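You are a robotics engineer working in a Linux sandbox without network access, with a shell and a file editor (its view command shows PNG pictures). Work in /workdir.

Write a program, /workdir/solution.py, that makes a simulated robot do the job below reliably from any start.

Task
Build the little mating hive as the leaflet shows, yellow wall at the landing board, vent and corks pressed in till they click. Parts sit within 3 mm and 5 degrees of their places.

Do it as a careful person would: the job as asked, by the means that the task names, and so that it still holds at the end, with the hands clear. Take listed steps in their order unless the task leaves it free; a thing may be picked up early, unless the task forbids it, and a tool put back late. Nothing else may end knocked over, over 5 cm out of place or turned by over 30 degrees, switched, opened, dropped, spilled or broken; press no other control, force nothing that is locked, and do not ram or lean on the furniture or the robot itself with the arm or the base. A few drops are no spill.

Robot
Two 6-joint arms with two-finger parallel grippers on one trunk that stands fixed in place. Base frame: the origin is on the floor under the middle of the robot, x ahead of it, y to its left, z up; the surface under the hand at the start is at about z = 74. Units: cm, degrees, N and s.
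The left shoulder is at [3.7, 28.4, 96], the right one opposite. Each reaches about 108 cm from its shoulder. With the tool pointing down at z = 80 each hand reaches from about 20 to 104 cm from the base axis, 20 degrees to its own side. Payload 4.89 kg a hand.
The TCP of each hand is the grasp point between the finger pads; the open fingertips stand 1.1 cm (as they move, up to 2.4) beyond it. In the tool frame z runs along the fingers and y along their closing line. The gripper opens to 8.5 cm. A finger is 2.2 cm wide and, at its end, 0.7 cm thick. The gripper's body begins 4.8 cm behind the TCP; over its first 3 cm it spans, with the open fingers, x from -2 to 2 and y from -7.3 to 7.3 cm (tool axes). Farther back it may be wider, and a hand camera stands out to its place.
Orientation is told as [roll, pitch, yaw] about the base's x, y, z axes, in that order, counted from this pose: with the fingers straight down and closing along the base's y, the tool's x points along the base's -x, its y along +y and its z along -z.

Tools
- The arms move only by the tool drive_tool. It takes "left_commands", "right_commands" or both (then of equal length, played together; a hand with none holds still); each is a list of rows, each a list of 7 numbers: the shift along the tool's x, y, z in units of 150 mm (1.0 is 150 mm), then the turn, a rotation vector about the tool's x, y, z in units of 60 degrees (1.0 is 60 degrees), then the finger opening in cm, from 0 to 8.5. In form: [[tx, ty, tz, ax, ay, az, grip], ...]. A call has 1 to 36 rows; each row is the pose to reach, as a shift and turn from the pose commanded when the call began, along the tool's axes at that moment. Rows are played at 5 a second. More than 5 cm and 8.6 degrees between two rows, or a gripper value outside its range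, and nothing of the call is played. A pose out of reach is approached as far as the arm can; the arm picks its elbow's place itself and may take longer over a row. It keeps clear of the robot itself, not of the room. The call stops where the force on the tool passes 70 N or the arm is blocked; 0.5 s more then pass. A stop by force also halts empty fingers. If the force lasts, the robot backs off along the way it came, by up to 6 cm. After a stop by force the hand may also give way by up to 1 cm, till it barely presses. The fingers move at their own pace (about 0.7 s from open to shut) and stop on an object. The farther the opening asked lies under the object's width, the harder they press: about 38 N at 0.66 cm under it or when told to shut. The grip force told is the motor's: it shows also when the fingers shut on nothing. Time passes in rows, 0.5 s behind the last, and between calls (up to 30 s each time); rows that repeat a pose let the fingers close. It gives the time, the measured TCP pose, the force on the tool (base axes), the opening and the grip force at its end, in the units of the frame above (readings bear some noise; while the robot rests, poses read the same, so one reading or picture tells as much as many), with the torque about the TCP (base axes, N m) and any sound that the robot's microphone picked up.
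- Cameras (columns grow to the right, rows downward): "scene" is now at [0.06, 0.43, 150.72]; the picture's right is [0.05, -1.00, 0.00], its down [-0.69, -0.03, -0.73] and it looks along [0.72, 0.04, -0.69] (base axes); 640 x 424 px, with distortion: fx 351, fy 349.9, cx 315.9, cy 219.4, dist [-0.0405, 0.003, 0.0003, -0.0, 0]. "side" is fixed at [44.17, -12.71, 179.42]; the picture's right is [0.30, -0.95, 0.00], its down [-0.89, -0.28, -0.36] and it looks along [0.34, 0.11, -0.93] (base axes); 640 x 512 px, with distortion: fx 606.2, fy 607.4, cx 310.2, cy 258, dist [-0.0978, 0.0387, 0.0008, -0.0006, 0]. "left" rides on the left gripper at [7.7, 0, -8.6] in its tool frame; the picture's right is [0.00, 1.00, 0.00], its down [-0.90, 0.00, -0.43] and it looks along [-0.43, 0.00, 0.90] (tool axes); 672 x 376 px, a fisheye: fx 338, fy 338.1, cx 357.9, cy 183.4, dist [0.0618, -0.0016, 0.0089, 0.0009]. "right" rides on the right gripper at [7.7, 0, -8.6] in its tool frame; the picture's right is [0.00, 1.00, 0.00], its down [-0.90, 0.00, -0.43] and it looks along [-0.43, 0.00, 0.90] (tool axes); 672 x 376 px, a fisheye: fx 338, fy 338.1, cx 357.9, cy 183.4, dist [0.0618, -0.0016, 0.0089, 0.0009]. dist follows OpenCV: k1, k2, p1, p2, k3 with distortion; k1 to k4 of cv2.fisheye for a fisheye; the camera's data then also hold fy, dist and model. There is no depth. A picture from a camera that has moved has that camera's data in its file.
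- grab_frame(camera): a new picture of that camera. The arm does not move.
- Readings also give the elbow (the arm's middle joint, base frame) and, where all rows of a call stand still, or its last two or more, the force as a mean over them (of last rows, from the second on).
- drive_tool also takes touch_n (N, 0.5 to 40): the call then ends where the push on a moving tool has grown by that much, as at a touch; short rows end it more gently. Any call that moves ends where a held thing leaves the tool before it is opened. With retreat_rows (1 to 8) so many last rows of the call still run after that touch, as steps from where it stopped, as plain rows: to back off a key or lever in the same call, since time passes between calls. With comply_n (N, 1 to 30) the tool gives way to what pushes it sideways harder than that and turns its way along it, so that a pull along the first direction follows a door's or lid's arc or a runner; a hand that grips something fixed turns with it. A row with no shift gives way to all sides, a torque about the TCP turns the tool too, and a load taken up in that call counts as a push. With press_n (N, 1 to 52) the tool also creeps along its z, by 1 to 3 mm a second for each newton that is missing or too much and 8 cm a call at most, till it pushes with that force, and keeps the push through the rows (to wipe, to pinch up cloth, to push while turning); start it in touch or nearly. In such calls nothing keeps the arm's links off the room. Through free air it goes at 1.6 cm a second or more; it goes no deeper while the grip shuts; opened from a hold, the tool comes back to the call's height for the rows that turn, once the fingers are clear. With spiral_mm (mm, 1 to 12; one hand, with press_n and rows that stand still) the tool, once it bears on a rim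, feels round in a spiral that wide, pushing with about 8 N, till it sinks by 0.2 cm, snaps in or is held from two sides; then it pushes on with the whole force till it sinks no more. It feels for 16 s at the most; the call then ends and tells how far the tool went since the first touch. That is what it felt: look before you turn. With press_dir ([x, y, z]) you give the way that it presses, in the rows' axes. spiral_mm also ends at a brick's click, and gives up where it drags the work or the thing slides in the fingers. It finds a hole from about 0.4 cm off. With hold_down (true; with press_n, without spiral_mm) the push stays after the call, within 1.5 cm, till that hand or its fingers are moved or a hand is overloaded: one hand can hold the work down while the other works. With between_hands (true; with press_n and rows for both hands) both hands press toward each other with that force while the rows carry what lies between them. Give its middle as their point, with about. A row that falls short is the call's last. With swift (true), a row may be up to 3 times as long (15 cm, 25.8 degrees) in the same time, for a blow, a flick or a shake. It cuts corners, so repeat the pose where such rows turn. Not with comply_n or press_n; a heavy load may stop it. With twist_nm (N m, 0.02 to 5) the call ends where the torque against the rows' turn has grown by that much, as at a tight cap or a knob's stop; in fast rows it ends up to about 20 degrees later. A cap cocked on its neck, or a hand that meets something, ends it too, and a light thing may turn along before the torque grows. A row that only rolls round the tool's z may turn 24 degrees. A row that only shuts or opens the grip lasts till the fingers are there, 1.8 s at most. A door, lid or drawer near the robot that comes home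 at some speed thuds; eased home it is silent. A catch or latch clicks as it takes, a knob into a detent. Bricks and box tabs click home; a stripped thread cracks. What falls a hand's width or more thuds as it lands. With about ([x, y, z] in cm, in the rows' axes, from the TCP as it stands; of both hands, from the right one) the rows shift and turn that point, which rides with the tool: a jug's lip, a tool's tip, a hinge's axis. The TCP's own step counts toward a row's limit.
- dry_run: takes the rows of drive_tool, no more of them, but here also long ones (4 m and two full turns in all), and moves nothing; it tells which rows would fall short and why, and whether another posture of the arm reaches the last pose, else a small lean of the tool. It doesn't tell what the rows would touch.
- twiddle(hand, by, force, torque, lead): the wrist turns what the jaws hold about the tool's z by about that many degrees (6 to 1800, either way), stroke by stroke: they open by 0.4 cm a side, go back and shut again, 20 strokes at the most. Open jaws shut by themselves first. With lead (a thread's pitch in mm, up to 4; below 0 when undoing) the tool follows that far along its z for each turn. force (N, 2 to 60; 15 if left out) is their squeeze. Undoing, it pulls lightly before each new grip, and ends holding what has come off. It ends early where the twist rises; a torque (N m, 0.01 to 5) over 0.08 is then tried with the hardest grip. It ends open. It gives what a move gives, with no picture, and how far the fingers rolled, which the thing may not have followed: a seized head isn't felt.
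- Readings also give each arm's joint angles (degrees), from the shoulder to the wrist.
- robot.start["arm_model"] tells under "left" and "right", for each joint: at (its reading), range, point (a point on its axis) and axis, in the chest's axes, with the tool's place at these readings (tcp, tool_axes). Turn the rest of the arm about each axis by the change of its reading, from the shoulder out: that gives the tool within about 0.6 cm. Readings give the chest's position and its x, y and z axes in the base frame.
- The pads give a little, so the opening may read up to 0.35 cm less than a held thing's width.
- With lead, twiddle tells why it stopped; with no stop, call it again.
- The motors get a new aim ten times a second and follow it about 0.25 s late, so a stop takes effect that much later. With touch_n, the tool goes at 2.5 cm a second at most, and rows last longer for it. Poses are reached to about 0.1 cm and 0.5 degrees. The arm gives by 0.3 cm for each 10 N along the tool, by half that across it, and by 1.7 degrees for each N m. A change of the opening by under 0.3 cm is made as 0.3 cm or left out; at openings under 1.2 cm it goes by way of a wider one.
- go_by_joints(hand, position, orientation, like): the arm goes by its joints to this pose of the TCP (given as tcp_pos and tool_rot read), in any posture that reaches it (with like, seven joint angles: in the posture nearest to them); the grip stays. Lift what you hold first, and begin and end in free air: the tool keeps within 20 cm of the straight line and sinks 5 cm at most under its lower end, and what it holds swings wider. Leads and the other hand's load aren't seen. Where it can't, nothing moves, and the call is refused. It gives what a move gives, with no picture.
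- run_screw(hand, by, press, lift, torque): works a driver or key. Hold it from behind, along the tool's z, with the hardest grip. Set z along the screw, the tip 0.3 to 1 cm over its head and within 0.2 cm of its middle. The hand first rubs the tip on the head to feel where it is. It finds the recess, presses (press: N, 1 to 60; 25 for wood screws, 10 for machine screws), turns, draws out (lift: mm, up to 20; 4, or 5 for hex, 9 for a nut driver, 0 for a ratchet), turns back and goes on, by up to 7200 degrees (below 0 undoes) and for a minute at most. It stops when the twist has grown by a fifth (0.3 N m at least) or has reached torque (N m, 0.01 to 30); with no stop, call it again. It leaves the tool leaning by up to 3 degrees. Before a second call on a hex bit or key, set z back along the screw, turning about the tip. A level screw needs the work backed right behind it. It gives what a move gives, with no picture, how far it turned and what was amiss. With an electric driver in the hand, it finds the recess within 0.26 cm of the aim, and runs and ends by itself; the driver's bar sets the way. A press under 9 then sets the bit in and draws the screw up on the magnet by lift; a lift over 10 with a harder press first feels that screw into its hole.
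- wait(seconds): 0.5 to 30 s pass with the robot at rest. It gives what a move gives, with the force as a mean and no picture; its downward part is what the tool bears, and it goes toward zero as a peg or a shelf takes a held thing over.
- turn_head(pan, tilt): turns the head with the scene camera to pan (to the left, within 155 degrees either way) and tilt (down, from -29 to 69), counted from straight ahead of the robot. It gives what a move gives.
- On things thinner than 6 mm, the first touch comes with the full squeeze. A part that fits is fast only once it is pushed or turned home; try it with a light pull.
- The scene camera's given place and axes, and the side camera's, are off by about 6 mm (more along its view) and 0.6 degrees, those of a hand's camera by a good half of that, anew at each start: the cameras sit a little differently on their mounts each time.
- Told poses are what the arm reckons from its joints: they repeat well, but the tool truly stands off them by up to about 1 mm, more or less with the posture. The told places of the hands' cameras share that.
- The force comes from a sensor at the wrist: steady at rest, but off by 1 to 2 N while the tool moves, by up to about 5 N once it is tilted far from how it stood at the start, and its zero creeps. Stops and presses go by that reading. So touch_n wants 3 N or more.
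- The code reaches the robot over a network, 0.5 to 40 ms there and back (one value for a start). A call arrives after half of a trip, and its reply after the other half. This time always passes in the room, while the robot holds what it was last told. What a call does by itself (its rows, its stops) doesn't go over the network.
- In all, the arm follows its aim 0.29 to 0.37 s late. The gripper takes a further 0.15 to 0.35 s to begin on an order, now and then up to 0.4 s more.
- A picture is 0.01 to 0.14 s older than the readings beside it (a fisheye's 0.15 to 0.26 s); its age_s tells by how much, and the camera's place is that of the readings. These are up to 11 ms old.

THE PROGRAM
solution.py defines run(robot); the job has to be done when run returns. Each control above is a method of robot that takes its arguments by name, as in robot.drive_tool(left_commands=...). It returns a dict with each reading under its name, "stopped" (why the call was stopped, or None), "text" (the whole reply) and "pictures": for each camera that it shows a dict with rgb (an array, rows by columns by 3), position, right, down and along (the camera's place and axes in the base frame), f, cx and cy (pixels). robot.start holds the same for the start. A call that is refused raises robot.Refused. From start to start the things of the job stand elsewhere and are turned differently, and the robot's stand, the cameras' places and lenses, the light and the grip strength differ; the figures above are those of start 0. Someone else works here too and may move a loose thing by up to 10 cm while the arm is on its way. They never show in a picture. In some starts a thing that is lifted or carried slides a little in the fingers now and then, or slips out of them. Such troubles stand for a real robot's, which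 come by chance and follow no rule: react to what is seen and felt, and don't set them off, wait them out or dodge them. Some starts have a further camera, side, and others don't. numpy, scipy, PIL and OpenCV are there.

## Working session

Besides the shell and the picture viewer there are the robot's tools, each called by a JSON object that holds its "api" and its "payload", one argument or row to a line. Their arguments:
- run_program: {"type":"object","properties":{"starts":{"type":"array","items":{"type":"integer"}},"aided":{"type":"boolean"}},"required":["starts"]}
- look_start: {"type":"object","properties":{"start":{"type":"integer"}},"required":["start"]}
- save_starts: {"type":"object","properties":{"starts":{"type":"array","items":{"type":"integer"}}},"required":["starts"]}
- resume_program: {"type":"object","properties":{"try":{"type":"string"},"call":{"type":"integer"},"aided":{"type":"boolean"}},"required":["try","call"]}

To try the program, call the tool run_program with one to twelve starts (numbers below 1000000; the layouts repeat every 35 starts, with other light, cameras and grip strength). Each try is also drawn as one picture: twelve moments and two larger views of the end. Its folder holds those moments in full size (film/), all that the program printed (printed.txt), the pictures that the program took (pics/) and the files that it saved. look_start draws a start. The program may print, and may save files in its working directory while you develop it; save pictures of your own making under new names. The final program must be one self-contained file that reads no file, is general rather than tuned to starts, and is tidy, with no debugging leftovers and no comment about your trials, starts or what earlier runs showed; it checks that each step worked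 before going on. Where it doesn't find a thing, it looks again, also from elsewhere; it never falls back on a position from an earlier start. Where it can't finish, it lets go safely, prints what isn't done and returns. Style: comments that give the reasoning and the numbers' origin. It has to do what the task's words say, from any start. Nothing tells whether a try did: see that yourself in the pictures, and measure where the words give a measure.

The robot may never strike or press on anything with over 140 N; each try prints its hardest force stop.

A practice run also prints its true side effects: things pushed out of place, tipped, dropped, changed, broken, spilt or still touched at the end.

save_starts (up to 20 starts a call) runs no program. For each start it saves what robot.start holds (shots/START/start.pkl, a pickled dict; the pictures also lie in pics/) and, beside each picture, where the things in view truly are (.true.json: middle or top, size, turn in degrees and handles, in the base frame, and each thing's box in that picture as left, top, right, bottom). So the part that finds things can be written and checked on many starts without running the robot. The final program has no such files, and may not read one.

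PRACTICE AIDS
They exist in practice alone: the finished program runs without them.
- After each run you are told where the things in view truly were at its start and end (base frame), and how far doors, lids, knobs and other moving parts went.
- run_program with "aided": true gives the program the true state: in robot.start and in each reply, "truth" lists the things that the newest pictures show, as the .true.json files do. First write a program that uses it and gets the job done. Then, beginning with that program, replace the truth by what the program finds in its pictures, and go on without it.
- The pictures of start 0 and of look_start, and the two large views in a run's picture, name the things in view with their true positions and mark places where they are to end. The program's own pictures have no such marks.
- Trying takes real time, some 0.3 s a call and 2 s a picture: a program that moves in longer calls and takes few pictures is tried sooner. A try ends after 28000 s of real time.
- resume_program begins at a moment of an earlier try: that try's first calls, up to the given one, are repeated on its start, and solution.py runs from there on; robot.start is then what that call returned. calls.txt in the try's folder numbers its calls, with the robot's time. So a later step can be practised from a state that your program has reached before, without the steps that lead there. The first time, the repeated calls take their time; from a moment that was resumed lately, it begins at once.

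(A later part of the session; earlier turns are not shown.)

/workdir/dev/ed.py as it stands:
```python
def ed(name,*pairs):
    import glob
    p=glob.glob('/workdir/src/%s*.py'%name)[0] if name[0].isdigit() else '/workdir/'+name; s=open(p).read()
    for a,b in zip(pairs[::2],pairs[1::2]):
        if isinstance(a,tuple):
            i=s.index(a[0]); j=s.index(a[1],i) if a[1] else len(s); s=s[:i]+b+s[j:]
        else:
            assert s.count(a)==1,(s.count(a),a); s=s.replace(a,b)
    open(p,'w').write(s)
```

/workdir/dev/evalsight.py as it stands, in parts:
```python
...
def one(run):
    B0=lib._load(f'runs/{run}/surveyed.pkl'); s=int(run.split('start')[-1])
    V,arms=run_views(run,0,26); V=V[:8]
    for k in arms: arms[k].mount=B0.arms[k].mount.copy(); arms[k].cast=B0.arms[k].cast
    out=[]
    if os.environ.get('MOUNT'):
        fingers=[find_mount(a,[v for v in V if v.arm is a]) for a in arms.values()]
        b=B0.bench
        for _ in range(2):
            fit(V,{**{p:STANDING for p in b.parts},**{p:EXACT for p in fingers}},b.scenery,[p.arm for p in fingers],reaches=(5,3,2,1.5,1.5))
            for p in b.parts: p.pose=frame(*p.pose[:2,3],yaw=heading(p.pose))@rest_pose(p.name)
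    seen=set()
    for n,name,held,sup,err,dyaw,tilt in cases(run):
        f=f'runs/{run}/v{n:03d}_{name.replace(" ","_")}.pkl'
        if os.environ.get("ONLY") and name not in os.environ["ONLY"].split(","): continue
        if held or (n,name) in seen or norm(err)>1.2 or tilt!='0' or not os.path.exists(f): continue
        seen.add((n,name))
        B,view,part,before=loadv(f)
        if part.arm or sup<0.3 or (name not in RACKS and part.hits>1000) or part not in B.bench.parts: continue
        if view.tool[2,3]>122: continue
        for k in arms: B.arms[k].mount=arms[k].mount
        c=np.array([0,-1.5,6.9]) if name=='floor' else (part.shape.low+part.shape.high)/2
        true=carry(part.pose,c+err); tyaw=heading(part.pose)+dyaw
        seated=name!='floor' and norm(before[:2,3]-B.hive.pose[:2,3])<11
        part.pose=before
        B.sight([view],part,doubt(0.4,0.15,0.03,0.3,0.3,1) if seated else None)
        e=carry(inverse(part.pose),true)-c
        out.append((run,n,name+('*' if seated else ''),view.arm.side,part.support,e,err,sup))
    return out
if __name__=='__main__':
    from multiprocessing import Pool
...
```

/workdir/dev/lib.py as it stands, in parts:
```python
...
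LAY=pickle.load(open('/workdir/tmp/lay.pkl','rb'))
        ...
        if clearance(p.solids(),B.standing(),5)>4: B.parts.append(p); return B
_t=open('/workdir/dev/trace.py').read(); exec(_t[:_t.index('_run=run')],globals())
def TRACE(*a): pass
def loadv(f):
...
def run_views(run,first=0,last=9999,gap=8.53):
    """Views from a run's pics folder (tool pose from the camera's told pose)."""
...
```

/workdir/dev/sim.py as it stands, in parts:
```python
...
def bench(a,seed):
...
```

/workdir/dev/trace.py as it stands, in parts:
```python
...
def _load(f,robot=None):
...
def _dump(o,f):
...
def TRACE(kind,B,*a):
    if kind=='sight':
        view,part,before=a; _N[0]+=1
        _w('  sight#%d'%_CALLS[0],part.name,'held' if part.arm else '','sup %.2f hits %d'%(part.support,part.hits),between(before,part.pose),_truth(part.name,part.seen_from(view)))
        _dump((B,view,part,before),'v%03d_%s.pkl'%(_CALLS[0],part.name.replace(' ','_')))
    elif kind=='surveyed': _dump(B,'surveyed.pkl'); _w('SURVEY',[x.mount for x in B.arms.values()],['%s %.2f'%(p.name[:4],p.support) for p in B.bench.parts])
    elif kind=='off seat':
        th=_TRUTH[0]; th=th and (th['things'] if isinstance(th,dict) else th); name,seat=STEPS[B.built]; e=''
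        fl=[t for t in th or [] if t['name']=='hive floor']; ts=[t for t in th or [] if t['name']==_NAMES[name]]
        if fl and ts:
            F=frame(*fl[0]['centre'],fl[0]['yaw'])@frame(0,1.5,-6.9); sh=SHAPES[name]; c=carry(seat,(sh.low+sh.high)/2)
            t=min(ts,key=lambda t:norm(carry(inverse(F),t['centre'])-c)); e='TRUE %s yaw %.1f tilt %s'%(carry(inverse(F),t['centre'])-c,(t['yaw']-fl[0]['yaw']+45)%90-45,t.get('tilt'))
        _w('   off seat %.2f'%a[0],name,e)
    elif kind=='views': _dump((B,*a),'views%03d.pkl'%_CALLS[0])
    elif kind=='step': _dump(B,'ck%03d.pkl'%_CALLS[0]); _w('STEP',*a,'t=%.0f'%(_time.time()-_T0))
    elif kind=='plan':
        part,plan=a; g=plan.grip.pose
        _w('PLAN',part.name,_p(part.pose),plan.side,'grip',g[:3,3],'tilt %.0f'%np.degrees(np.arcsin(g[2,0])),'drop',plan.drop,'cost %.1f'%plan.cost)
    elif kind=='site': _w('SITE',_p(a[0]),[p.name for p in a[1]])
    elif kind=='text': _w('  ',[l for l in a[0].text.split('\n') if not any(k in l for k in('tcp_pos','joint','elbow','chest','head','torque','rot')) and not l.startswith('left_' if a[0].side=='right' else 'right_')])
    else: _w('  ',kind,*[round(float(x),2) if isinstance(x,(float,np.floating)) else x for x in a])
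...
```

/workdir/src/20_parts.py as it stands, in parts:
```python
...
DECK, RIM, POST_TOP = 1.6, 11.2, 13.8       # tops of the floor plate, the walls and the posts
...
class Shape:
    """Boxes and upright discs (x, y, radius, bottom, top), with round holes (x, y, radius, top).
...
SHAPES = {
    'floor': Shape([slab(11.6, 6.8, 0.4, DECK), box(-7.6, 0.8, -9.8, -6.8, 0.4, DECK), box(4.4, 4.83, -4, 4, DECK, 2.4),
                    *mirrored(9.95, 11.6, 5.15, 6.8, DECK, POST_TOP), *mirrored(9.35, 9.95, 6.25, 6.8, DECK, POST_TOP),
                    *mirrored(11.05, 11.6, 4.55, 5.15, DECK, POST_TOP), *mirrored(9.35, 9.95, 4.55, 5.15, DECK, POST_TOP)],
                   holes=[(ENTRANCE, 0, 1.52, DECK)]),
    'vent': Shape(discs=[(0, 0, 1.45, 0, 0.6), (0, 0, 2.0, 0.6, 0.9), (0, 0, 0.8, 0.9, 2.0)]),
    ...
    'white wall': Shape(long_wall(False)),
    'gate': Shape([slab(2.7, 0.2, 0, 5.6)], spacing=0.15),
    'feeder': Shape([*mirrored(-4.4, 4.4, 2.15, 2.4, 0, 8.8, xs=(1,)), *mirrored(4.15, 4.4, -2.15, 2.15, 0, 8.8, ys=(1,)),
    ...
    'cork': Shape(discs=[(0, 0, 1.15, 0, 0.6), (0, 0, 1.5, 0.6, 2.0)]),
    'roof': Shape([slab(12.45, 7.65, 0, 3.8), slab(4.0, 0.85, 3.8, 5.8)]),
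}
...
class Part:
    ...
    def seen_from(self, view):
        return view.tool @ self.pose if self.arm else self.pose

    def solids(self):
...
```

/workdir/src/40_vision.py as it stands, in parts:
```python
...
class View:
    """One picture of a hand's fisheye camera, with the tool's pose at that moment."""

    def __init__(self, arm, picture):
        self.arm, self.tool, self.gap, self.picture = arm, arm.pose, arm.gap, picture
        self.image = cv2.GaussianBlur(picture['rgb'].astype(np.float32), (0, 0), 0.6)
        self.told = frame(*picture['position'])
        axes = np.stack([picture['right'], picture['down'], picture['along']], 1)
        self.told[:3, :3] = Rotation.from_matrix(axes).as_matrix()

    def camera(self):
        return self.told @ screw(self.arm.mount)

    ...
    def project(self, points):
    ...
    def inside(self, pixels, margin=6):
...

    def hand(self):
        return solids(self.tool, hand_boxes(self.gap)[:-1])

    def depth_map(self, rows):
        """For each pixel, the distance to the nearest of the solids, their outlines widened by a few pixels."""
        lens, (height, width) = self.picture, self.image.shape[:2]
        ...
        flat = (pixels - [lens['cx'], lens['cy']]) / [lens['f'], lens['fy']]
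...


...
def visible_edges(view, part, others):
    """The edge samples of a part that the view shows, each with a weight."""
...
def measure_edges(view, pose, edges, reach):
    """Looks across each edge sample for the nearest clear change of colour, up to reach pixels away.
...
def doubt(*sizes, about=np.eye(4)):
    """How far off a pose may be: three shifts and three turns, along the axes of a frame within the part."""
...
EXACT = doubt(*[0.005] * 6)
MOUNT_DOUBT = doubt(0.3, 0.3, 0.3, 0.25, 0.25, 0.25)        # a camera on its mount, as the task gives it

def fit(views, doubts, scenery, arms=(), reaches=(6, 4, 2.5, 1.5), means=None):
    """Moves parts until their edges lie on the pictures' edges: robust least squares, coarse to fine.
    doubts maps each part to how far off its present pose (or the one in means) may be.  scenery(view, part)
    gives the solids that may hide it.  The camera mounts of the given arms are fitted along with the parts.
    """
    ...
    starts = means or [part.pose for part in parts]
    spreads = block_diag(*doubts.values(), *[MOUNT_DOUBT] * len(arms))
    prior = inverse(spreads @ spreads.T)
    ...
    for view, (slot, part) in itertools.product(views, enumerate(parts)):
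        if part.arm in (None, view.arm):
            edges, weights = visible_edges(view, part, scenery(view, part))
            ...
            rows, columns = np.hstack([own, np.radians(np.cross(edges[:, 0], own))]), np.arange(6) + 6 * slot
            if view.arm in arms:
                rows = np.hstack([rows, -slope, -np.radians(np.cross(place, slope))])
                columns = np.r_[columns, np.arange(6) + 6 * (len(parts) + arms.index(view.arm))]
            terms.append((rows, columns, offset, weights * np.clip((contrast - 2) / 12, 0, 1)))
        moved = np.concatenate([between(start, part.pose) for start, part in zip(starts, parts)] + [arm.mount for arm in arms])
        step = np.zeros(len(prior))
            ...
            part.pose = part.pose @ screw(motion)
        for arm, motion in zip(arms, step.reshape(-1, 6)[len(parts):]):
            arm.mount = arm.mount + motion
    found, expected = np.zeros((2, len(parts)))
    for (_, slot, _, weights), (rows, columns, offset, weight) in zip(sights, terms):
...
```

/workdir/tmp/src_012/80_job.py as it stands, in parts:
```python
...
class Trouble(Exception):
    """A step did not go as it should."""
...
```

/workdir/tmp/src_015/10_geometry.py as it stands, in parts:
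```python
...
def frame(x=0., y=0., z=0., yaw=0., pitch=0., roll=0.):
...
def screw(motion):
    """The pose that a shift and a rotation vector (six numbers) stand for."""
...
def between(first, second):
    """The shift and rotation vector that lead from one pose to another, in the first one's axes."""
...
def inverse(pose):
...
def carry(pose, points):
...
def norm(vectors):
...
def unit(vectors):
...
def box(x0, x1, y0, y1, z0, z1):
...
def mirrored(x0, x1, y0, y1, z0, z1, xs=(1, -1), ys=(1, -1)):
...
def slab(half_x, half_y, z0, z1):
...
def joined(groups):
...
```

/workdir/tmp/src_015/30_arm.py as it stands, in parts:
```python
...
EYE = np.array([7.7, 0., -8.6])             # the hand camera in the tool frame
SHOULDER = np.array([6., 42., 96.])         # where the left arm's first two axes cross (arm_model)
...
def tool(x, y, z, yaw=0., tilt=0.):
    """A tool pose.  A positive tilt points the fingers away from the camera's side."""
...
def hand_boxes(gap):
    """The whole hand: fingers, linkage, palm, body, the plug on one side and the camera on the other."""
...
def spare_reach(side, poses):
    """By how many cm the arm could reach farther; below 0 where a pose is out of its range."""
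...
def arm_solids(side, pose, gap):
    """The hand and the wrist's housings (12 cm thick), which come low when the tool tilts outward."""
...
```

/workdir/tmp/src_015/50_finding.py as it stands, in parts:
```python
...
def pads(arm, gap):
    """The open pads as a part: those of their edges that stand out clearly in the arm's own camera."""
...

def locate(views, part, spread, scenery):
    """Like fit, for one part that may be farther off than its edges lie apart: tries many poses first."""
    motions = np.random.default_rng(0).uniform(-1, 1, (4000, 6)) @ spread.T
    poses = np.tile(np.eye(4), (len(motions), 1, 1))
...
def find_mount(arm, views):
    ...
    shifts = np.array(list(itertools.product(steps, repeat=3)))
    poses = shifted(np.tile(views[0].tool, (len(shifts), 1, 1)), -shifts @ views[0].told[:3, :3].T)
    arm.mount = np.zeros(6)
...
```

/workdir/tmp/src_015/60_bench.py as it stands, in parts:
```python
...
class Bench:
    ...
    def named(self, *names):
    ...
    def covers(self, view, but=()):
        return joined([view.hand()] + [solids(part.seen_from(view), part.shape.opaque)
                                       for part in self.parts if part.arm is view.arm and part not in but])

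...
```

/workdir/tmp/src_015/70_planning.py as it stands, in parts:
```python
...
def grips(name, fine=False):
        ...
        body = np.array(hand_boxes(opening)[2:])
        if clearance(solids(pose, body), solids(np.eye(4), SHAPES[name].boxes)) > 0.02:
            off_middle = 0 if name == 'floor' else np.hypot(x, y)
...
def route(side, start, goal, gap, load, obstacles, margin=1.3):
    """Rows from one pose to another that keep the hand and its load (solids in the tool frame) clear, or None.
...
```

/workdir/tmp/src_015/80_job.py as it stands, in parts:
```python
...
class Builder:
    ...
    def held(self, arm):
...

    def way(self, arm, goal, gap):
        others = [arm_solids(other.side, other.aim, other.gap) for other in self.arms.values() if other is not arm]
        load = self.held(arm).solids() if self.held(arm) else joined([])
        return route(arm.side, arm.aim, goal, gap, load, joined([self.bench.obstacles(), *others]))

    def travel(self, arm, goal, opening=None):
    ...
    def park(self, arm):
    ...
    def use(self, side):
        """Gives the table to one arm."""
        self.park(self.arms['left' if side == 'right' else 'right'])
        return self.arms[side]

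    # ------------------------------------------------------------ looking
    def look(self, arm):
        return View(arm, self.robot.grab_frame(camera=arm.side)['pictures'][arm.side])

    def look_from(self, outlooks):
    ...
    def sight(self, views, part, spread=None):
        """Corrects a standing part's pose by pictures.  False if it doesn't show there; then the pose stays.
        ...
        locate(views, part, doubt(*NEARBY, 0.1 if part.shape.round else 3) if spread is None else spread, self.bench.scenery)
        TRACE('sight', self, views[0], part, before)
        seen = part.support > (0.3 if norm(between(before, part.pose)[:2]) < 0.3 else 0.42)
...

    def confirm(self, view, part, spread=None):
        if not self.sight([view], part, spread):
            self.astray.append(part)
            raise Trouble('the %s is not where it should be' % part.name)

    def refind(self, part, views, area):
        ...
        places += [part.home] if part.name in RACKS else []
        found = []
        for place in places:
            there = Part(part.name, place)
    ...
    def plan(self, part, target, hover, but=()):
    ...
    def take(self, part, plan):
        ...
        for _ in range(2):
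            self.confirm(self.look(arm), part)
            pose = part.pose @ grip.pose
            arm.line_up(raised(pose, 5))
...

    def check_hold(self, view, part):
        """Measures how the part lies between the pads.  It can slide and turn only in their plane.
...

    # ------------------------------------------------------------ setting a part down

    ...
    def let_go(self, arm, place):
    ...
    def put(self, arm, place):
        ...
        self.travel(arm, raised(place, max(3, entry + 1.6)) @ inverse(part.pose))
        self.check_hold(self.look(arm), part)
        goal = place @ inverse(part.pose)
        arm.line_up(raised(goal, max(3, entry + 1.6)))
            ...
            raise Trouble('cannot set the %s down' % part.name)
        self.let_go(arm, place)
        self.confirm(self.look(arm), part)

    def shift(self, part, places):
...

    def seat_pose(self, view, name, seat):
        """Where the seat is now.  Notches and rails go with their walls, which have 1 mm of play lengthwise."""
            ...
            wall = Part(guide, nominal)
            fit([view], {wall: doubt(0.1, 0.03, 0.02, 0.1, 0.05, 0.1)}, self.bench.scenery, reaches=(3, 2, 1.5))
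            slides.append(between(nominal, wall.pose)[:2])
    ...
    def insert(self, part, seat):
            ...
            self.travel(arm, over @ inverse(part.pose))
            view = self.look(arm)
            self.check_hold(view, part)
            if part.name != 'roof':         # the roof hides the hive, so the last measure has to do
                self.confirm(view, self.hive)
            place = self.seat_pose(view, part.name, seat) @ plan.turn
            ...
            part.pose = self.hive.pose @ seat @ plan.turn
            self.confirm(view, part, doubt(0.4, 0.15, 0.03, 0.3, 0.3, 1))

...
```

```bash
cd /workdir && for cfg in "10 0 0.3 " "10 0 0.3 1"; do set -- $cfg; echo == $cfg; LEAST=$1 INSET=$2 BLOOM=$3 MOUNT=$4 ./py dev/evalsight.py t$4 | cut -c1-130; done
```

```text
== 10 0 0.3
cork          n 18 new rms [0.05 0.1 ] max [0.1  0.21] | old rms [0.05 0.07] max [0.09 0.14] | sup min 0.38 med 0.46
crown board   n 10 new rms [0.12 0.14] max [0.17 0.3 ] | old rms [0.12 0.14] max [0.18 0.27] | sup min 0.75 med 0.78
crown board*  n  9 new rms [0.05 0.11] max [0.08 0.25] | old rms [0.05 0.11] max [0.08 0.24] | sup min 0.69 med 0.73
end wall      n 38 new rms [0.07 0.06] max [0.21 0.13] | old rms [0.27 0.06] max [0.55 0.14] | sup min 0.71 med 0.79
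end wall*     n 22 new rms [0.17 0.07] max [0.27 0.12] | old rms [0.15 0.07] max [0.25 0.13] | sup min 0.64 med 0.77
excluder      n  7 new rms [0.14 0.07] max [0.21 0.13] | old rms [0.14 0.07] max [0.24 0.12] | sup min 0.76 med 0.85
excluder*     n 11 new rms [0.09 0.06] max [0.17 0.11] | old rms [0.08 0.07] max [0.16 0.11] | sup min 0.66 med 0.80
feeder        n 29 new rms [0.15 0.07] max [0.29 0.17] | old rms [0.09 0.07] max [0.19 0.13] | sup min 0.60 med 0.68
feeder*       n  9 new rms [0.13 0.06] max [0.32 0.1 ] | old rms [0.15 0.05] max [0.35 0.08] | sup min 0.56 med 0.64
floor         n341 new rms [0.09 0.11] max [0.31 0.31] | old rms [0.09 0.1 ] max [0.3  0.31] | sup min 0.45 med 0.67
frame         n 36 new rms [0.06 0.04] max [0.13 0.1 ] | old rms [0.04 0.04] max [0.11 0.1 ] | sup min 0.81 med 0.85
frame*        n 36 new rms [0.09 0.06] max [0.29 0.13] | old rms [0.09 0.06] max [0.28 0.13] | sup min 0.73 med 0.80
gate          n  9 new rms [0.04 0.09] max [0.07 0.23] | old rms [0.04 0.09] max [0.07 0.22] | sup min 0.46 med 0.51
gate*         n  9 new rms [0.06 0.14] max [0.16 0.25] | old rms [0.06 0.11] max [0.15 0.25] | sup min 0.53 med 0.66
roof          n 10 new rms [0.1  0.05] max [0.17 0.1 ] | old rms [0.15 0.07] max [0.22 0.14] | sup min 0.73 med 0.79
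roof*         n  9 new rms [0.15 0.06] max [0.31 0.09] | old rms [0.17 0.06] max [0.36 0.1 ] | sup min 0.64 med 0.73
vent          n 19 new rms [0.12 0.08] max [0.17 0.15] | old rms [0.09 0.07] max [0.16 0.13] | sup min 0.52 med 0.55
white wall    n 13 new rms [0.08 0.1 ] max [0.23 0.22] | old rms [0.09 0.1 ] max [0.21 0.22] | sup min 0.77 med 0.81
white wall*   n 10 new rms [0.08 0.09] max [0.14 0.16] | old rms [0.08 0.09] max [0.15 0.16] | sup min 0.59 med 0.72
yellow wall   n 10 new rms [0.12 0.08] max [0.36 0.19] | old rms [0.11 0.08] max [0.33 0.18] | sup min 0.73 med 0.77
yellow wall*  n  9 new rms [0.09 0.12] max [0.17 0.23] | old rms [0.1  0.12] max [0.2  0.24] | sup min 0.63 med 0.69
== 10 0 0.3 1
cork          n 18 new rms [0.05 0.06] max [0.1  0.12] | old rms [0.05 0.07] max [0.09 0.14] | sup min 0.38 med 0.54
crown board   n 10 new rms [0.12 0.14] max [0.18 0.25] | old rms [0.12 0.14] max [0.18 0.27] | sup min 0.76 med 0.78
crown board*  n  9 new rms [0.05 0.11] max [0.09 0.21] | old rms [0.05 0.11] max [0.08 0.24] | sup min 0.70 med 0.74
end wall      n 38 new rms [0.07 0.05] max [0.15 0.12] | old rms [0.27 0.06] max [0.55 0.14] | sup min 0.70 med 0.81
end wall*     n 22 new rms [0.17 0.07] max [0.28 0.13] | old rms [0.15 0.07] max [0.25 0.13] | sup min 0.65 med 0.78
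excluder      n  7 new rms [0.12 0.08] max [0.19 0.16] | old rms [0.14 0.07] max [0.24 0.12] | sup min 0.78 med 0.85
excluder*     n 11 new rms [0.08 0.07] max [0.16 0.14] | old rms [0.08 0.07] max [0.16 0.11] | sup min 0.67 med 0.79
feeder        n 29 new rms [0.12 0.07] max [0.28 0.18] | old rms [0.09 0.07] max [0.19 0.13] | sup min 0.62 med 0.69
feeder*       n  9 new rms [0.11 0.06] max [0.29 0.1 ] | old rms [0.15 0.05] max [0.35 0.08] | sup min 0.58 med 0.67
floor         n341 new rms [0.08 0.09] max [0.3  0.29] | old rms [0.09 0.1 ] max [0.3  0.31] | sup min 0.45 med 0.67
frame         n 36 new rms [0.04 0.04] max [0.13 0.11] | old rms [0.04 0.04] max [0.11 0.1 ] | sup min 0.83 med 0.85
frame*        n 36 new rms [0.09 0.06] max [0.26 0.14] | old rms [0.09 0.06] max [0.28 0.13] | sup min 0.74 med 0.80
gate          n  9 new rms [0.04 0.09] max [0.08 0.24] | old rms [0.04 0.09] max [0.07 0.22] | sup min 0.48 med 0.53
gate*         n  9 new rms [0.06 0.11] max [0.16 0.19] | old rms [0.06 0.11] max [0.15 0.25] | sup min 0.58 med 0.68
roof          n 10 new rms [0.15 0.05] max [0.25 0.08] | old rms [0.15 0.07] max [0.22 0.14] | sup min 0.72 med 0.79
roof*         n  9 new rms [0.18 0.07] max [0.38 0.11] | old rms [0.17 0.06] max [0.36 0.1 ] | sup min 0.61 med 0.73
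vent          n 19 new rms [0.1  0.07] max [0.16 0.13] | old rms [0.09 0.07] max [0.16 0.13] | sup min 0.52 med 0.55
white wall    n 13 new rms [0.09 0.11] max [0.24 0.21] | old rms [0.09 0.1 ] max [0.21 0.22] | sup min 0.76 med 0.82
white wall*   n 10 new rms [0.09 0.09] max [0.17 0.14] | old rms [0.08 0.09] max [0.15 0.16] | sup min 0.62 med 0.74
yellow wall   n 10 new rms [0.12 0.08] max [0.32 0.19] | old rms [0.11 0.08] max [0.33 0.18] | sup min 0.73 med 0.77
yellow wall*  n  9 new rms [0.09 0.12] max [0.19 0.22] | old rms [0.1  0.12] max [0.2  0.24] | sup min 0.65 med 0.70
```

```bash
cd /workdir && cat > tmp/e2.py <<'EOF'
import sys; sys.path.insert(0,'dev')
from ed import ed
ed('20', "least=int(__import__('os').environ.get('LEAST',1))", "least=10")
ed('40', "carry(relative, edges[:, 0] - float(__import__('os').environ.get('INSET',0.015)) * (edges[:, 2] + edges[:, 3]))     # the edges are a little rounded", "carry(relative, edges[:, 0])",
 "float(__import__('os').environ.get('BLOOM',0))", "0.3",
 "so a clear edge shows a little toward its dark side.", "so a clear edge shows 0.3 pixels toward its dark side.")
EOF
./py tmp/e2.py; cat > dev/faces.py <<'EOF'
"""Per-face dimension residuals of the shapes, from saved views (pose marginalised per view)."""
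import sys,re,os; sys.path.insert(0,'dev')
from lib import *
import lib
from collections import defaultdict
def key(p,n,shape):
    a=abs(n).argmax()
    if abs(n[a])>.999 and not(shape.round and a<2): 
        if not any(abs(norm(p[:2]-[x,y])-r)<1e-6 for x,y,r,_ in shape.holes) or a==2: return '%s%s%.2f'%('+' if n[a]>0 else '-','xyz'[a],p[a])
    for x,y,r,_ in shape.holes:
        if abs(norm(p[:2]-[x,y])-r)<1e-6: return 'hole%.2f'%r
    return 'r%.2f'%norm(p[:2])
def sym(k,name):
    m=re.match(r'([+-])([xy])(-?[\d.]+)',k)
    if m and float(m[3])<0 and (name not in('floor','yellow wall','white wall') or name=='floor' and abs(float(m[3])) in(11.6,9.95,9.35,11.05,6.8,5.15,6.25,4.55,4.0)): return '%s%s%.2f'%('+' if m[1]=='-' else '-',m[2],-float(m[3]))
    return k
def work(name):
    data=[]
    for run in sorted(glob.glob('runs/015_start*')):
        run=os.path.basename(run); B=lib._load(f'runs/{run}/surveyed.pkl'); V,arms=run_views(run,0,26); V=V[:8]
        for k in arms: arms[k].mount=B.arms[k].mount.copy()
        sets=[(V,p,B.bench.scenery) for p in B.bench.named(name)]
        if name=='pads': sets=[([v for v in V if v.arm is a],pads(a,V[0].gap),B.bench.scenery) for a in arms.values()]
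        for f in sorted(glob.glob(f'runs/{run}/v*_{name.replace(" ","_")}.pkl'))[:4]:
            b,view,part,before=loadv(f)
            if not part.arm and part.support>.4 and view.tool[2,3]<122: part.shape=SHAPES[name]; sets.append(([view],part,b.bench.scenery))
        for views,part,sc in sets:
            if name!='pads': part.shape=SHAPES[name]; fit(views,{part:doubt(.3,.3,.2,.3,.3,1)},sc,reaches=(2.5,1.5))
            R=[]
            for v in views:
                e,w=visible_edges(v,part,sc(v,part))
                if not len(e): continue
                pose=part.seen_from(v); off,con,place,slope=measure_edges(v,pose,e,2.5); own=slope@(inverse(v.camera())@pose)[:3,:3]
                R+=[(np.r_[o,np.radians(np.cross(x[0],o))],[(sym(key(x[0],n,part.shape),name),o@n) for n in x[2:]],f,ww*np.clip((c-2)/12,0,1)) for o,x,f,ww,c in zip(own,e,off,w,con)]
            if R: data.append(R)
    keys=sorted({k for R in data for r in R for k,_ in r[1]}); K=len(keys); d=np.zeros(K); S=[]
    for R in data:
        F=np.zeros((len(R),K))
        for i,r in enumerate(R):
            for k,v in r[1]: F[i,keys.index(k)]+=v
        S.append([np.array([r[0] for r in R]),F,np.array([r[2] for r in R]),np.array([r[3] for r in R]),np.zeros(6)])
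    P=np.diag(1/np.array([.15,.15,.06,.2,.2,1])**2)*.1
    for it in range(10):
        N=np.eye(K)*10; b=np.zeros(K); cnt=np.zeros(K)
        for s in S:
            A,F,o,w,x=s; w=w/(1+((o-A@x-F@d)/.5)**2); H=inverse(A.T*w@A+P); C=F.T*w@A
            N+=F.T*w@F-C@H@C.T; b+=F.T*w@o-C@H@(A.T*w@o); s[4]=H@(A.T*w@(o-F@d)); cnt+=w@(abs(F)>3)
        d=np.linalg.solve(N,b)
    return name+': '+'  '.join('%s %+.3f(%d)'%(k,v,c) for k,v,c in zip(keys,d,cnt) if c>25)
if __name__=='__main__':
    from multiprocessing import Pool
    for r in Pool(2).imap(work,sys.argv[1:] or list(SHAPES)): print(r)
EOF
time ./py dev/faces.py
```

```text
floor: +x0.80 -0.038(964)  +x11.60 -0.008(14819)  +x4.83 -0.006(1661)  +x9.95 -0.006(3533)  +y4.00 -0.030(246)  +y5.15 -0.011(3930)  +y6.80 -0.014(18218)  +z1.60 +0.030(10254)  +z13.80 -0.021(3145)  +z2.40 +0.043(1642)  -x-7.60 -0.028(780)  -x11.05 +0.002(3150)  -x4.40 +0.034(976)  -x9.35 +0.009(15333)  -x9.95 -0.002(416)  -y-9.80 -0.049(2210)  -y4.55 +0.007(13960)  -y5.15 -0.005(445)  -y6.25 +0.009(3953)  -z0.40 -0.174(2384)  hole1.52 -0.007(2643)
vent: +z0.90 -0.061(897)  +z2.00 -0.152(777)  -z0.00 -0.161(239)  -z0.60 -0.211(383)  r0.80 -0.027(1347)  r1.45 +0.073(390)  r2.00 +0.022(2440)
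end wall: +x5.05 -0.002(6936)  +y0.50 +0.003(11727)  +z9.60 -0.016(5432)  -z0.00 -0.345(190)
yellow wall: +x-0.30 +0.064(30)  +x-2.71 -0.000(257)  +x-5.91 +0.007(251)  +x-9.11 +0.012(240)  +x0.49 -0.008(258)  +x3.44 -0.022(226)  +x9.85 -0.012(1453)  +y0.50 -0.009(4589)  +z4.00 +0.015(66)  +z8.70 +0.007(1182)  +z9.60 -0.000(3977)  -x-0.89 -0.012(295)  -x-4.09 -0.023(331)  -x-6.50 +0.118(32)  -x-7.29 -0.019(300)  -x-9.85 -0.044(652)  -x2.31 -0.003(306)  -x4.16 -0.008(351)  -y-0.50 +0.010(4196)  -y-1.30 -0.019(364)  -z0.00 -0.294(56)
white wall: +x-2.71 +0.010(291)  +x-5.91 +0.005(233)  +x-9.11 +0.008(202)  +x0.49 -0.012(264)  +x3.44 -0.012(244)  +x9.85 -0.016(1758)  +y0.50 +0.005(4472)  +z8.70 +0.010(1263)  +z9.60 +0.003(3665)  -x-0.89 -0.003(286)  -x-4.09 -0.017(316)  -x-7.29 -0.018(255)  -x-9.85 -0.032(993)  -x2.31 +0.004(258)  -x4.16 -0.002(293)  -y-0.50 -0.002(4649)  -z0.00 -0.289(76)
gate: +x2.70 -0.014(718)  +y0.20 -0.023(3875)  +z5.60 +0.042(734)
feeder: +x4.15 -0.048(174)  +x4.40 -0.045(1456)  +y0.50 +0.002(2343)  +y2.40 -0.011(2822)  +z8.80 +0.081(3024)  +z9.40 +0.034(1027)  -x4.15 +0.009(589)  -y2.15 +0.034(1499)  -z0.00 -0.302(615)
excluder: +x5.10 -0.014(487)  +x6.20 -0.012(308)  +y0.30 -0.004(5965)  +z9.50 +0.020(2074)  -z0.00 -0.075(134)  -z8.60 -0.140(39)
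frame: +x4.90 -0.032(1040)  +x6.20 -0.027(2714)  +y0.20 -0.244(791)  +y0.80 +0.023(2568)  +y0.85 +0.000(18576)  +z8.40 +0.000(10500)  -x4.20 -0.006(815)  -z0.00 +0.316(151)  -z7.50 -0.075(3918)
crown board: +x0.80 -0.022(2992)  +x11.00 -0.029(4264)  +x9.25 -0.021(1709)  +y4.45 -0.020(1273)  +y4.50 -0.041(722)  +y6.20 -0.020(7987)  +z0.70 +0.037(10139)  +z2.20 +0.037(1436)  -z0.00 -0.726(822)  hole1.20 -0.019(4385)
cork: +z2.00 +0.145(1612)  -z0.00 -0.657(689)  -z0.60 -0.147(835)  r1.15 +0.248(1156)  r1.50 -0.051(4553)
roof: +x12.45 +0.010(4581)  +x4.00 -0.085(611)  +y0.85 +0.030(1952)  +y7.65 +0.065(10164)  +z3.80 -0.095(7422)  +z5.80 -0.132(810)  -z0.00 -0.075(1839)
real	0m25.132s
user	0m46.269s
sys	0m1.417s
```

```bash
cd /workdir && cat > tmp/o2.py <<'EOF'
import sys; sys.path.insert(0,'dev')
from lib import *
ims=[]
for name in ('cork','vent','gate'):
    row=[]
    for f in sorted(glob.glob(f'runs/015_start*/v*_{name}.pkl')):
        B,view,part,before=loadv(f)
        if view.tool[2,3]>122: continue
        pose=part.seen_from(view); c=carry(pose,(part.shape.low+part.shape.high)/2); e=view.camera()[:3,3]-c
        row.append((unit(e)[2],norm(e),f,view.project(c),view,part.arm is not None))
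    row.sort(key=lambda r:r[0]); row=[r for r in row if r[1]<22 and r[4].inside(r[3],40)]
    pick=row[:3]+[row[len(row)//2],row[-1]]
    o=[]
    for el,d,f,u,view,h in pick:
        print(name,round(el,2),round(d,1),f,h); r=338/d*(4.5 if name=='gate' else 2.8)
        o.append(cv2.warpAffine(view.picture['rgb'][:,:,::-1],np.float32([[140/r,0,140-140/r*u[0]],[0,140/r,140-140/r*u[1]]]),(280,280),flags=cv2.INTER_CUBIC))
    ims.append(np.hstack(o))
cv2.imwrite('tmp/o1.png',np.vstack(ims))
print([ (t['name'],t['size']) for t in LAY[0]])
EOF
./py tmp/o2.py
```

```text
cork 0.64 13.0 runs/015_start15/v452_cork.pkl True
cork 0.64 13.0 runs/015_start18/v447_cork.pkl True
cork 0.79 16.8 runs/015_start18/v429_cork.pkl False
cork 0.83 12.9 runs/015_start14/v496_cork.pkl True
cork 0.91 17.3 runs/015_start14/v490_cork.pkl False
vent 0.65 13.5 runs/015_start17/v054_vent.pkl True
vent 0.8 17.2 runs/015_start17/v048_vent.pkl False
vent 0.81 13.1 runs/015_start15/v064_vent.pkl True
vent 0.9 18.0 runs/015_start21/v049_vent.pkl False
vent 0.91 17.7 runs/015_start20/v047_vent.pkl False
gate 0.6 14.1 runs/015_start15/v201_gate.pkl True
gate 0.61 14.3 runs/015_start17/v185_gate.pkl True
gate 0.61 14.0 runs/015_start18/v188_gate.pkl True
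gate 0.77 17.7 runs/015_start17/v203_gate.pkl False
gate 0.78 17.8 runs/015_start20/v476_gate.pkl False
[('hive floor', [23.2, 16.6, 13.8]), ('yellow front wall', [19.7, 1.8, 9.6]), ('white long wall', [19.7, 1.0, 9.6]), ('end wall', [1.0, 10.1, 9.6]), ('end wall', [1.0, 10.1, 9.6]), ('comb frame', [1.7, 12.4, 8.4]), ('comb frame', [1.7, 12.4, 8.4]), ('comb frame', [1.7, 12.4, 8.4]), ('comb frame', [1.7, 12.4, 8.4]), ('queen excluder', [0.6, 12.4, 9.5]), ('feeder tub', [4.8, 8.8, 9.4]), ('entrance gate', [5.4, 0.4, 5.6]), ('crown board', [22.0, 12.4, 2.2]), ('hive roof', [24.9, 15.3, 5.8]), ('vent insert', [4.0, 4.0, 2.0]), ('cork stopper', [3.0, 3.0, 2.0])]
```

View /workdir/tmp/o1.png

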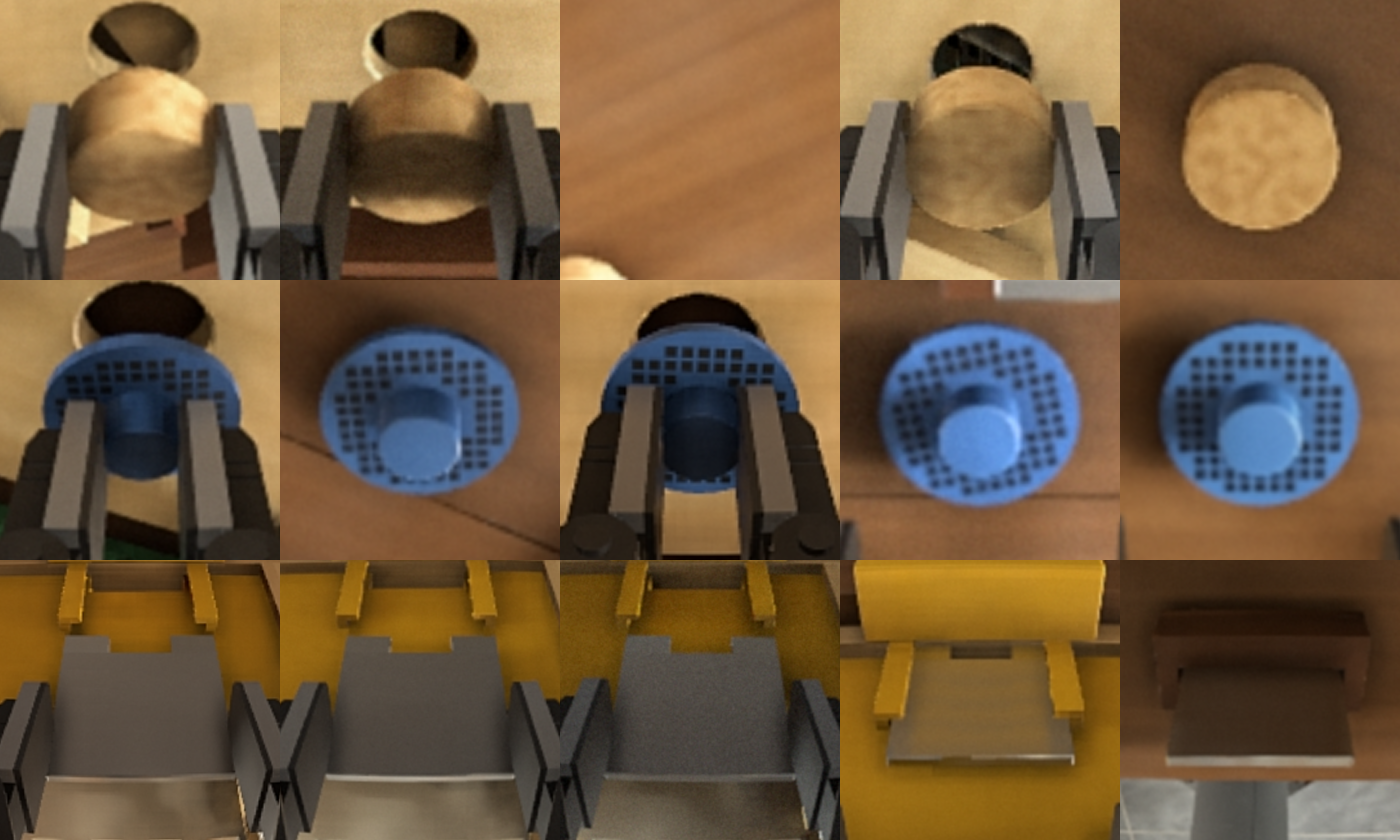

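```bash
cd /workdir && cat > tmp/e3.py <<'EOF'
import sys; sys.path.insert(0,'dev')
from ed import ed
ed('20', "'gate': Shape([slab(2.7, 0.2, 0, 5.6)], spacing=0.15),",
 "'gate': Shape([box(-2.7, 2.7, -0.2, 0.2, 0.9, 5.6), *mirrored(1.2, 2.7, -0.2, 0.2, 0, 0.9, ys=(1,))], spacing=0.15),",
 "slab(12.45, 7.65, 0, 3.8), slab(4.0, 0.85, 3.8, 5.8)", "slab(12.45, 7.65, 0, 3.75), slab(3.95, 0.85, 3.75, 5.75)",
 "return view.tool @ self.pose if self.arm else self.pose", "return view.tools[self.arm] @ self.pose if self.arm else self.pose")
ed('40', ('    """One picture of a hand', '        self.image ='),
'''    """One picture of a hand's fisheye camera, with the tools' poses at that moment."""

    def __init__(self, arm, picture, arms):
        self.arm, self.gap, self.picture = arm, arm.gap, picture
        self.tools = {each: each.pose for each in arms}
        self.hands = joined([solids(arm.pose, hand_boxes(arm.gap)[:-1])]
                            + [arm_solids(other.side, other.pose, other.gap) for other in arms if other is not arm])
        self.mount = np.zeros(6)            # how this one picture is off, beyond the camera's mount
''',
 "return self.told @ screw(self.arm.mount)", "return self.told @ screw(self.arm.mount + self.mount)",
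 ("    def hand(self):", "    def depth_map"), "",
 "def fit(views, doubts, scenery, arms=(),", "def fit(views, doubts, scenery, cameras=(),",
 "The camera mounts of the given arms are fitted along with the parts.", "The mounts of the given cameras (arms or single views) are fitted as well.",
 "*[MOUNT_DOUBT] * len(arms))", "*[MOUNT_DOUBT] * len(cameras))",
 "if part.arm in (None, view.arm):", "if part.name != 'pads' or part.arm is view.arm:",
 """            if view.arm in arms:
                rows = np.hstack([rows, -slope, -np.radians(np.cross(place, slope))])
                columns = np.r_[columns, np.arange(6) + 6 * (len(parts) + arms.index(view.arm))]
""", """            for index, camera in enumerate(cameras, len(parts)):
                if camera in (view, view.arm):
                    rows = np.hstack([rows, -slope, -np.radians(np.cross(place, slope))])
                    columns = np.r_[columns, np.arange(6) + 6 * index]
""",
 "for start, part in zip(starts, parts)] + [arm.mount for arm in arms])", "for start, part in zip(starts, parts)] + [each.mount for each in cameras])",
 """        for arm, motion in zip(arms, step.reshape(-1, 6)[len(parts):]):
            arm.mount = arm.mount + motion
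""", """        for camera, motion in zip(cameras, step.reshape(-1, 6)[len(parts):]):
            camera.mount = camera.mount + motion
""")
ed('50', "np.tile(views[0].tool, (len(shifts), 1, 1))", "np.tile(views[0].tools[arm], (len(shifts), 1, 1))")
ed('60', """joined([view.hand()] + [solids(part.seen_from(view), part.shape.opaque)
                                       for part in self.parts if part.arm is view.arm and part not in but])""",
 """joined([view.hands] + [solids(part.seen_from(view), part.shape.opaque)
                                      for part in self.parts if part.arm and part not in but])""")
ed('70', """    found = []
    for (x, y), yaw, tilt in itertools.product(places""", """    # The posts stand over a wall's ends by 0.5 cm; the hand keeps another 0.6 off them for feeling its way in.
    half = SHAPES[name].high[0]
    posts = mirrored(half - 1.1, half + 1.5, -1.2, 1.2, 0, POST_TOP - DECK, ys=(1,)) if name.endswith('wall') else []
    found = []
    for (x, y), yaw, tilt in itertools.product(places""",
 "solids(np.eye(4), SHAPES[name].boxes)) > 0.02:", "solids(np.eye(4), [*SHAPES[name].boxes, *posts])) > 0.02:")
ed('80', """        self.park(self.arms['left' if side == 'right' else 'right'])
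        return self.arms[side]
""", """        self.park(self.other(self.arms[side]))
        return self.arms[side]
""",
 """    def way(self, arm, goal, gap):
        others = [arm_solids(other.side, other.aim, other.gap) for other in self.arms.values() if other is not arm]
        load = self.held(arm).solids() if self.held(arm) else joined([])
        return route(arm.side, arm.aim, goal, gap, load, joined([self.bench.obstacles(), *others]))
""", """    def other(self, arm):
        return self.arms['left' if arm.side == 'right' else 'right']

    def way(self, arm, goal, gap):
        other, load = self.other(arm), self.held(arm)
        obstacles = [self.bench.obstacles(), arm_solids(other.side, other.aim, other.gap)]
        obstacles += [solids(other.aim @ part.pose, part.shape.boxes) for part in self.bench.parts if part.arm is other]
        return route(arm.side, arm.aim, goal, gap, load.solids() if load else joined([]), joined(obstacles))
""",
 """        return View(arm, self.robot.grab_frame(camera=arm.side)['pictures'][arm.side])
""", """        return View(arm, self.robot.grab_frame(camera=arm.side)['pictures'][arm.side], self.arms.values())

    def watch(self, arm):
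        \"\"\"Brings the other hand's camera beside the held part, as the holding hand sees a wall only edge on.

        Gives the arms that can now take a picture of the part, the holding one first.
        \"\"\"
        part, other, sign = self.held(arm), self.other(arm), 1 if arm.side == 'left' else -1
        pose = arm.aim @ part.pose
        middle = carry(pose, (part.shape.low + part.shape.high) / 2)
        outward = unit(middle[:2] - SHOULDER[:2] * [1, sign])
        spots = []
        for yaw, distance in itertools.product(range(-120, 121, 15), (28, 35)):
            eye = carry(frame(*middle, yaw), distance * np.array([-0.88, 0, 0.47]))
            spot = tool(*eye, yaw, 30) @ frame(*-EYE)
            # The spot has to lie well to one side of the holding arm.
            if sign * (eye - middle)[:2] @ [outward[1], -outward[0]] > 18 and spare_reach(other.side, spot) > 1:
                face_on = min(0.65, abs(pose[:3, 1] @ unit(eye - middle)))
                spots.append((distance / 100 + abs(yaw - 40 * sign) / 300 - face_on, spot))
        for _, spot in sorted(spots, key=lambda option: option[0])[:5]:
            if self.way(other, spot, 8.5) is not None:
                self.travel(other, spot, 8.5)
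                return [arm, other]
        return [arm]
""",
 """    def confirm(self, view, part, spread=None):
        if not self.sight([view], part, spread):
            self.astray.append(part)
            raise Trouble('the %s is not where it should be' % part.name)
""", """    def confirm(self, views, part, spread=None):
        if not self.sight(views, part, spread):
            self.astray.append(part)
            raise Trouble('the %s is not where it should be' % part.name)

    def look_at_hive(self, arms, covered):
        \"\"\"Measures the hive with the first arm's camera, unless the roof covers it, and makes the second picture agree.\"\"\"
        views = [self.look(arm) for arm in arms]
        if views[covered:]:
            self.confirm([views[covered]], self.hive)
            fit(views[1:], {self.hive: EXACT}, self.bench.scenery, views[1:])
            TRACE('agree', self, [view.mount for view in views[1:]], self.hive.support)
        return views
""",
 "self.confirm(self.look(arm), part)\n            pose = part.pose @ grip.pose", "self.confirm([self.look(arm)], part)\n            pose = part.pose @ grip.pose",
 ("    def check_hold(self", "    # ------------------------------------------------------------ setting a part down"),
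 '''    def check_hold(self, views, part):
        """Measures how the part lies between the pads.  It slides and turns mostly in their plane.

        A wide search finds some edges anywhere, so it is believed only if it explains the pictures clearly better.
        """
        pads_plane, before = inverse(part.pose), part.pose

        def scenery(view, _):
            return self.bench.scenery(view, part)

        slid, fallen = copy.copy(part), copy.copy(part)
        fallen.pose = before @ frame(z=-1.5)
        fit(views, {part: doubt(0.15, 0.03, 0.1, 0.15, 0.6, 0.15, about=pads_plane)}, scenery)
        locate(views, slid, doubt(0.6, 0.03, 1.0, 0.15, 6, 0.15, about=pads_plane), scenery)
        if max(part.support, slid.support) < 0.55:
            locate(views, fallen, doubt(1.2, 0.1, 1.8, 3, 22, 2, about=pads_plane), scenery, tries=30000)
        TRACE('sight', self, views, part, before)
        TRACE('slid', self, slid.support, between(before, slid.pose), 'fallen', fallen.support, between(before, fallen.pose))
        for guess, lead in ((slid, 1.1), (fallen, 1.25)):
            if guess.support > max(lead * part.support, 0.3) and guess.pose is not before:
                part.pose, part.support = guess.pose, guess.support

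''',
 "self.check_hold(self.look(arm), part)\n        goal", "self.check_hold([self.look(each) for each in self.watch(arm)], part)\n        goal",
 """        self.let_go(arm, place)
        self.confirm(self.look(arm), part)
""", """        self.let_go(arm, place)
        self.confirm([self.look(arm)], part)
""",
 ("            view = self.look(arm)\n            self.check_hold(view, part)", "            goal = place @"),
 """            lookers = self.watch(arm)
            views = self.look_at_hive(lookers, part.name == 'roof')
            self.check_hold(views, part)
            if norm(between(inverse(plan.grip.pose), part.pose)[3:]) > 7:
                raise Trouble('the %s has turned in the fingers' % part.name)
            place = self.seat_pose(views, part.name, seat) @ plan.turn
""",
 """        view = self.look(arm)
        if part.name != 'roof':
            self.confirm(view, self.hive)
""", """        views = self.look_at_hive(lookers, part.name == 'roof')
""",
 "self.confirm(view, part, doubt(0.4, 0.15, 0.03, 0.3, 0.3, 1))", "self.confirm(views, part, doubt(0.4, 0.15, 0.03, 0.3, 0.3, 1))",
 "def seat_pose(self, view, name, seat):", "def seat_pose(self, views, name, seat):",
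 "fit([view], {wall: doubt(", "fit(views, {wall: doubt(",
 "TRACE('sight', self, views[0], part, before)", "TRACE('sight', self, views, part, before)")
ed('50', "def locate(views, part, spread, scenery):", "def locate(views, part, spread, scenery, tries=4000):", "(4000, 6)", "(tries, 6)")
ed('dev/trace.py', "view,part,before=a; _N[0]+=1", "views,part,before=a; view=views[0]; _N[0]+=1", "_dump((B,view,part,before)", "_dump((B,views,part,before)",
 "'sup %.2f hits %d'%(part.support,part.hits)", "'sup %.2f hits %d'%(part.support,part.hits)+' +'*(len(views)>1)")
EOF
./py tmp/e3.py; grep -n "fallen = \|fallen.pose = " src/80_job.py
```

```text
232:        slid, fallen = copy.copy(part), copy.copy(part)
233:        fallen.pose = before @ frame(z=-1.5)
```

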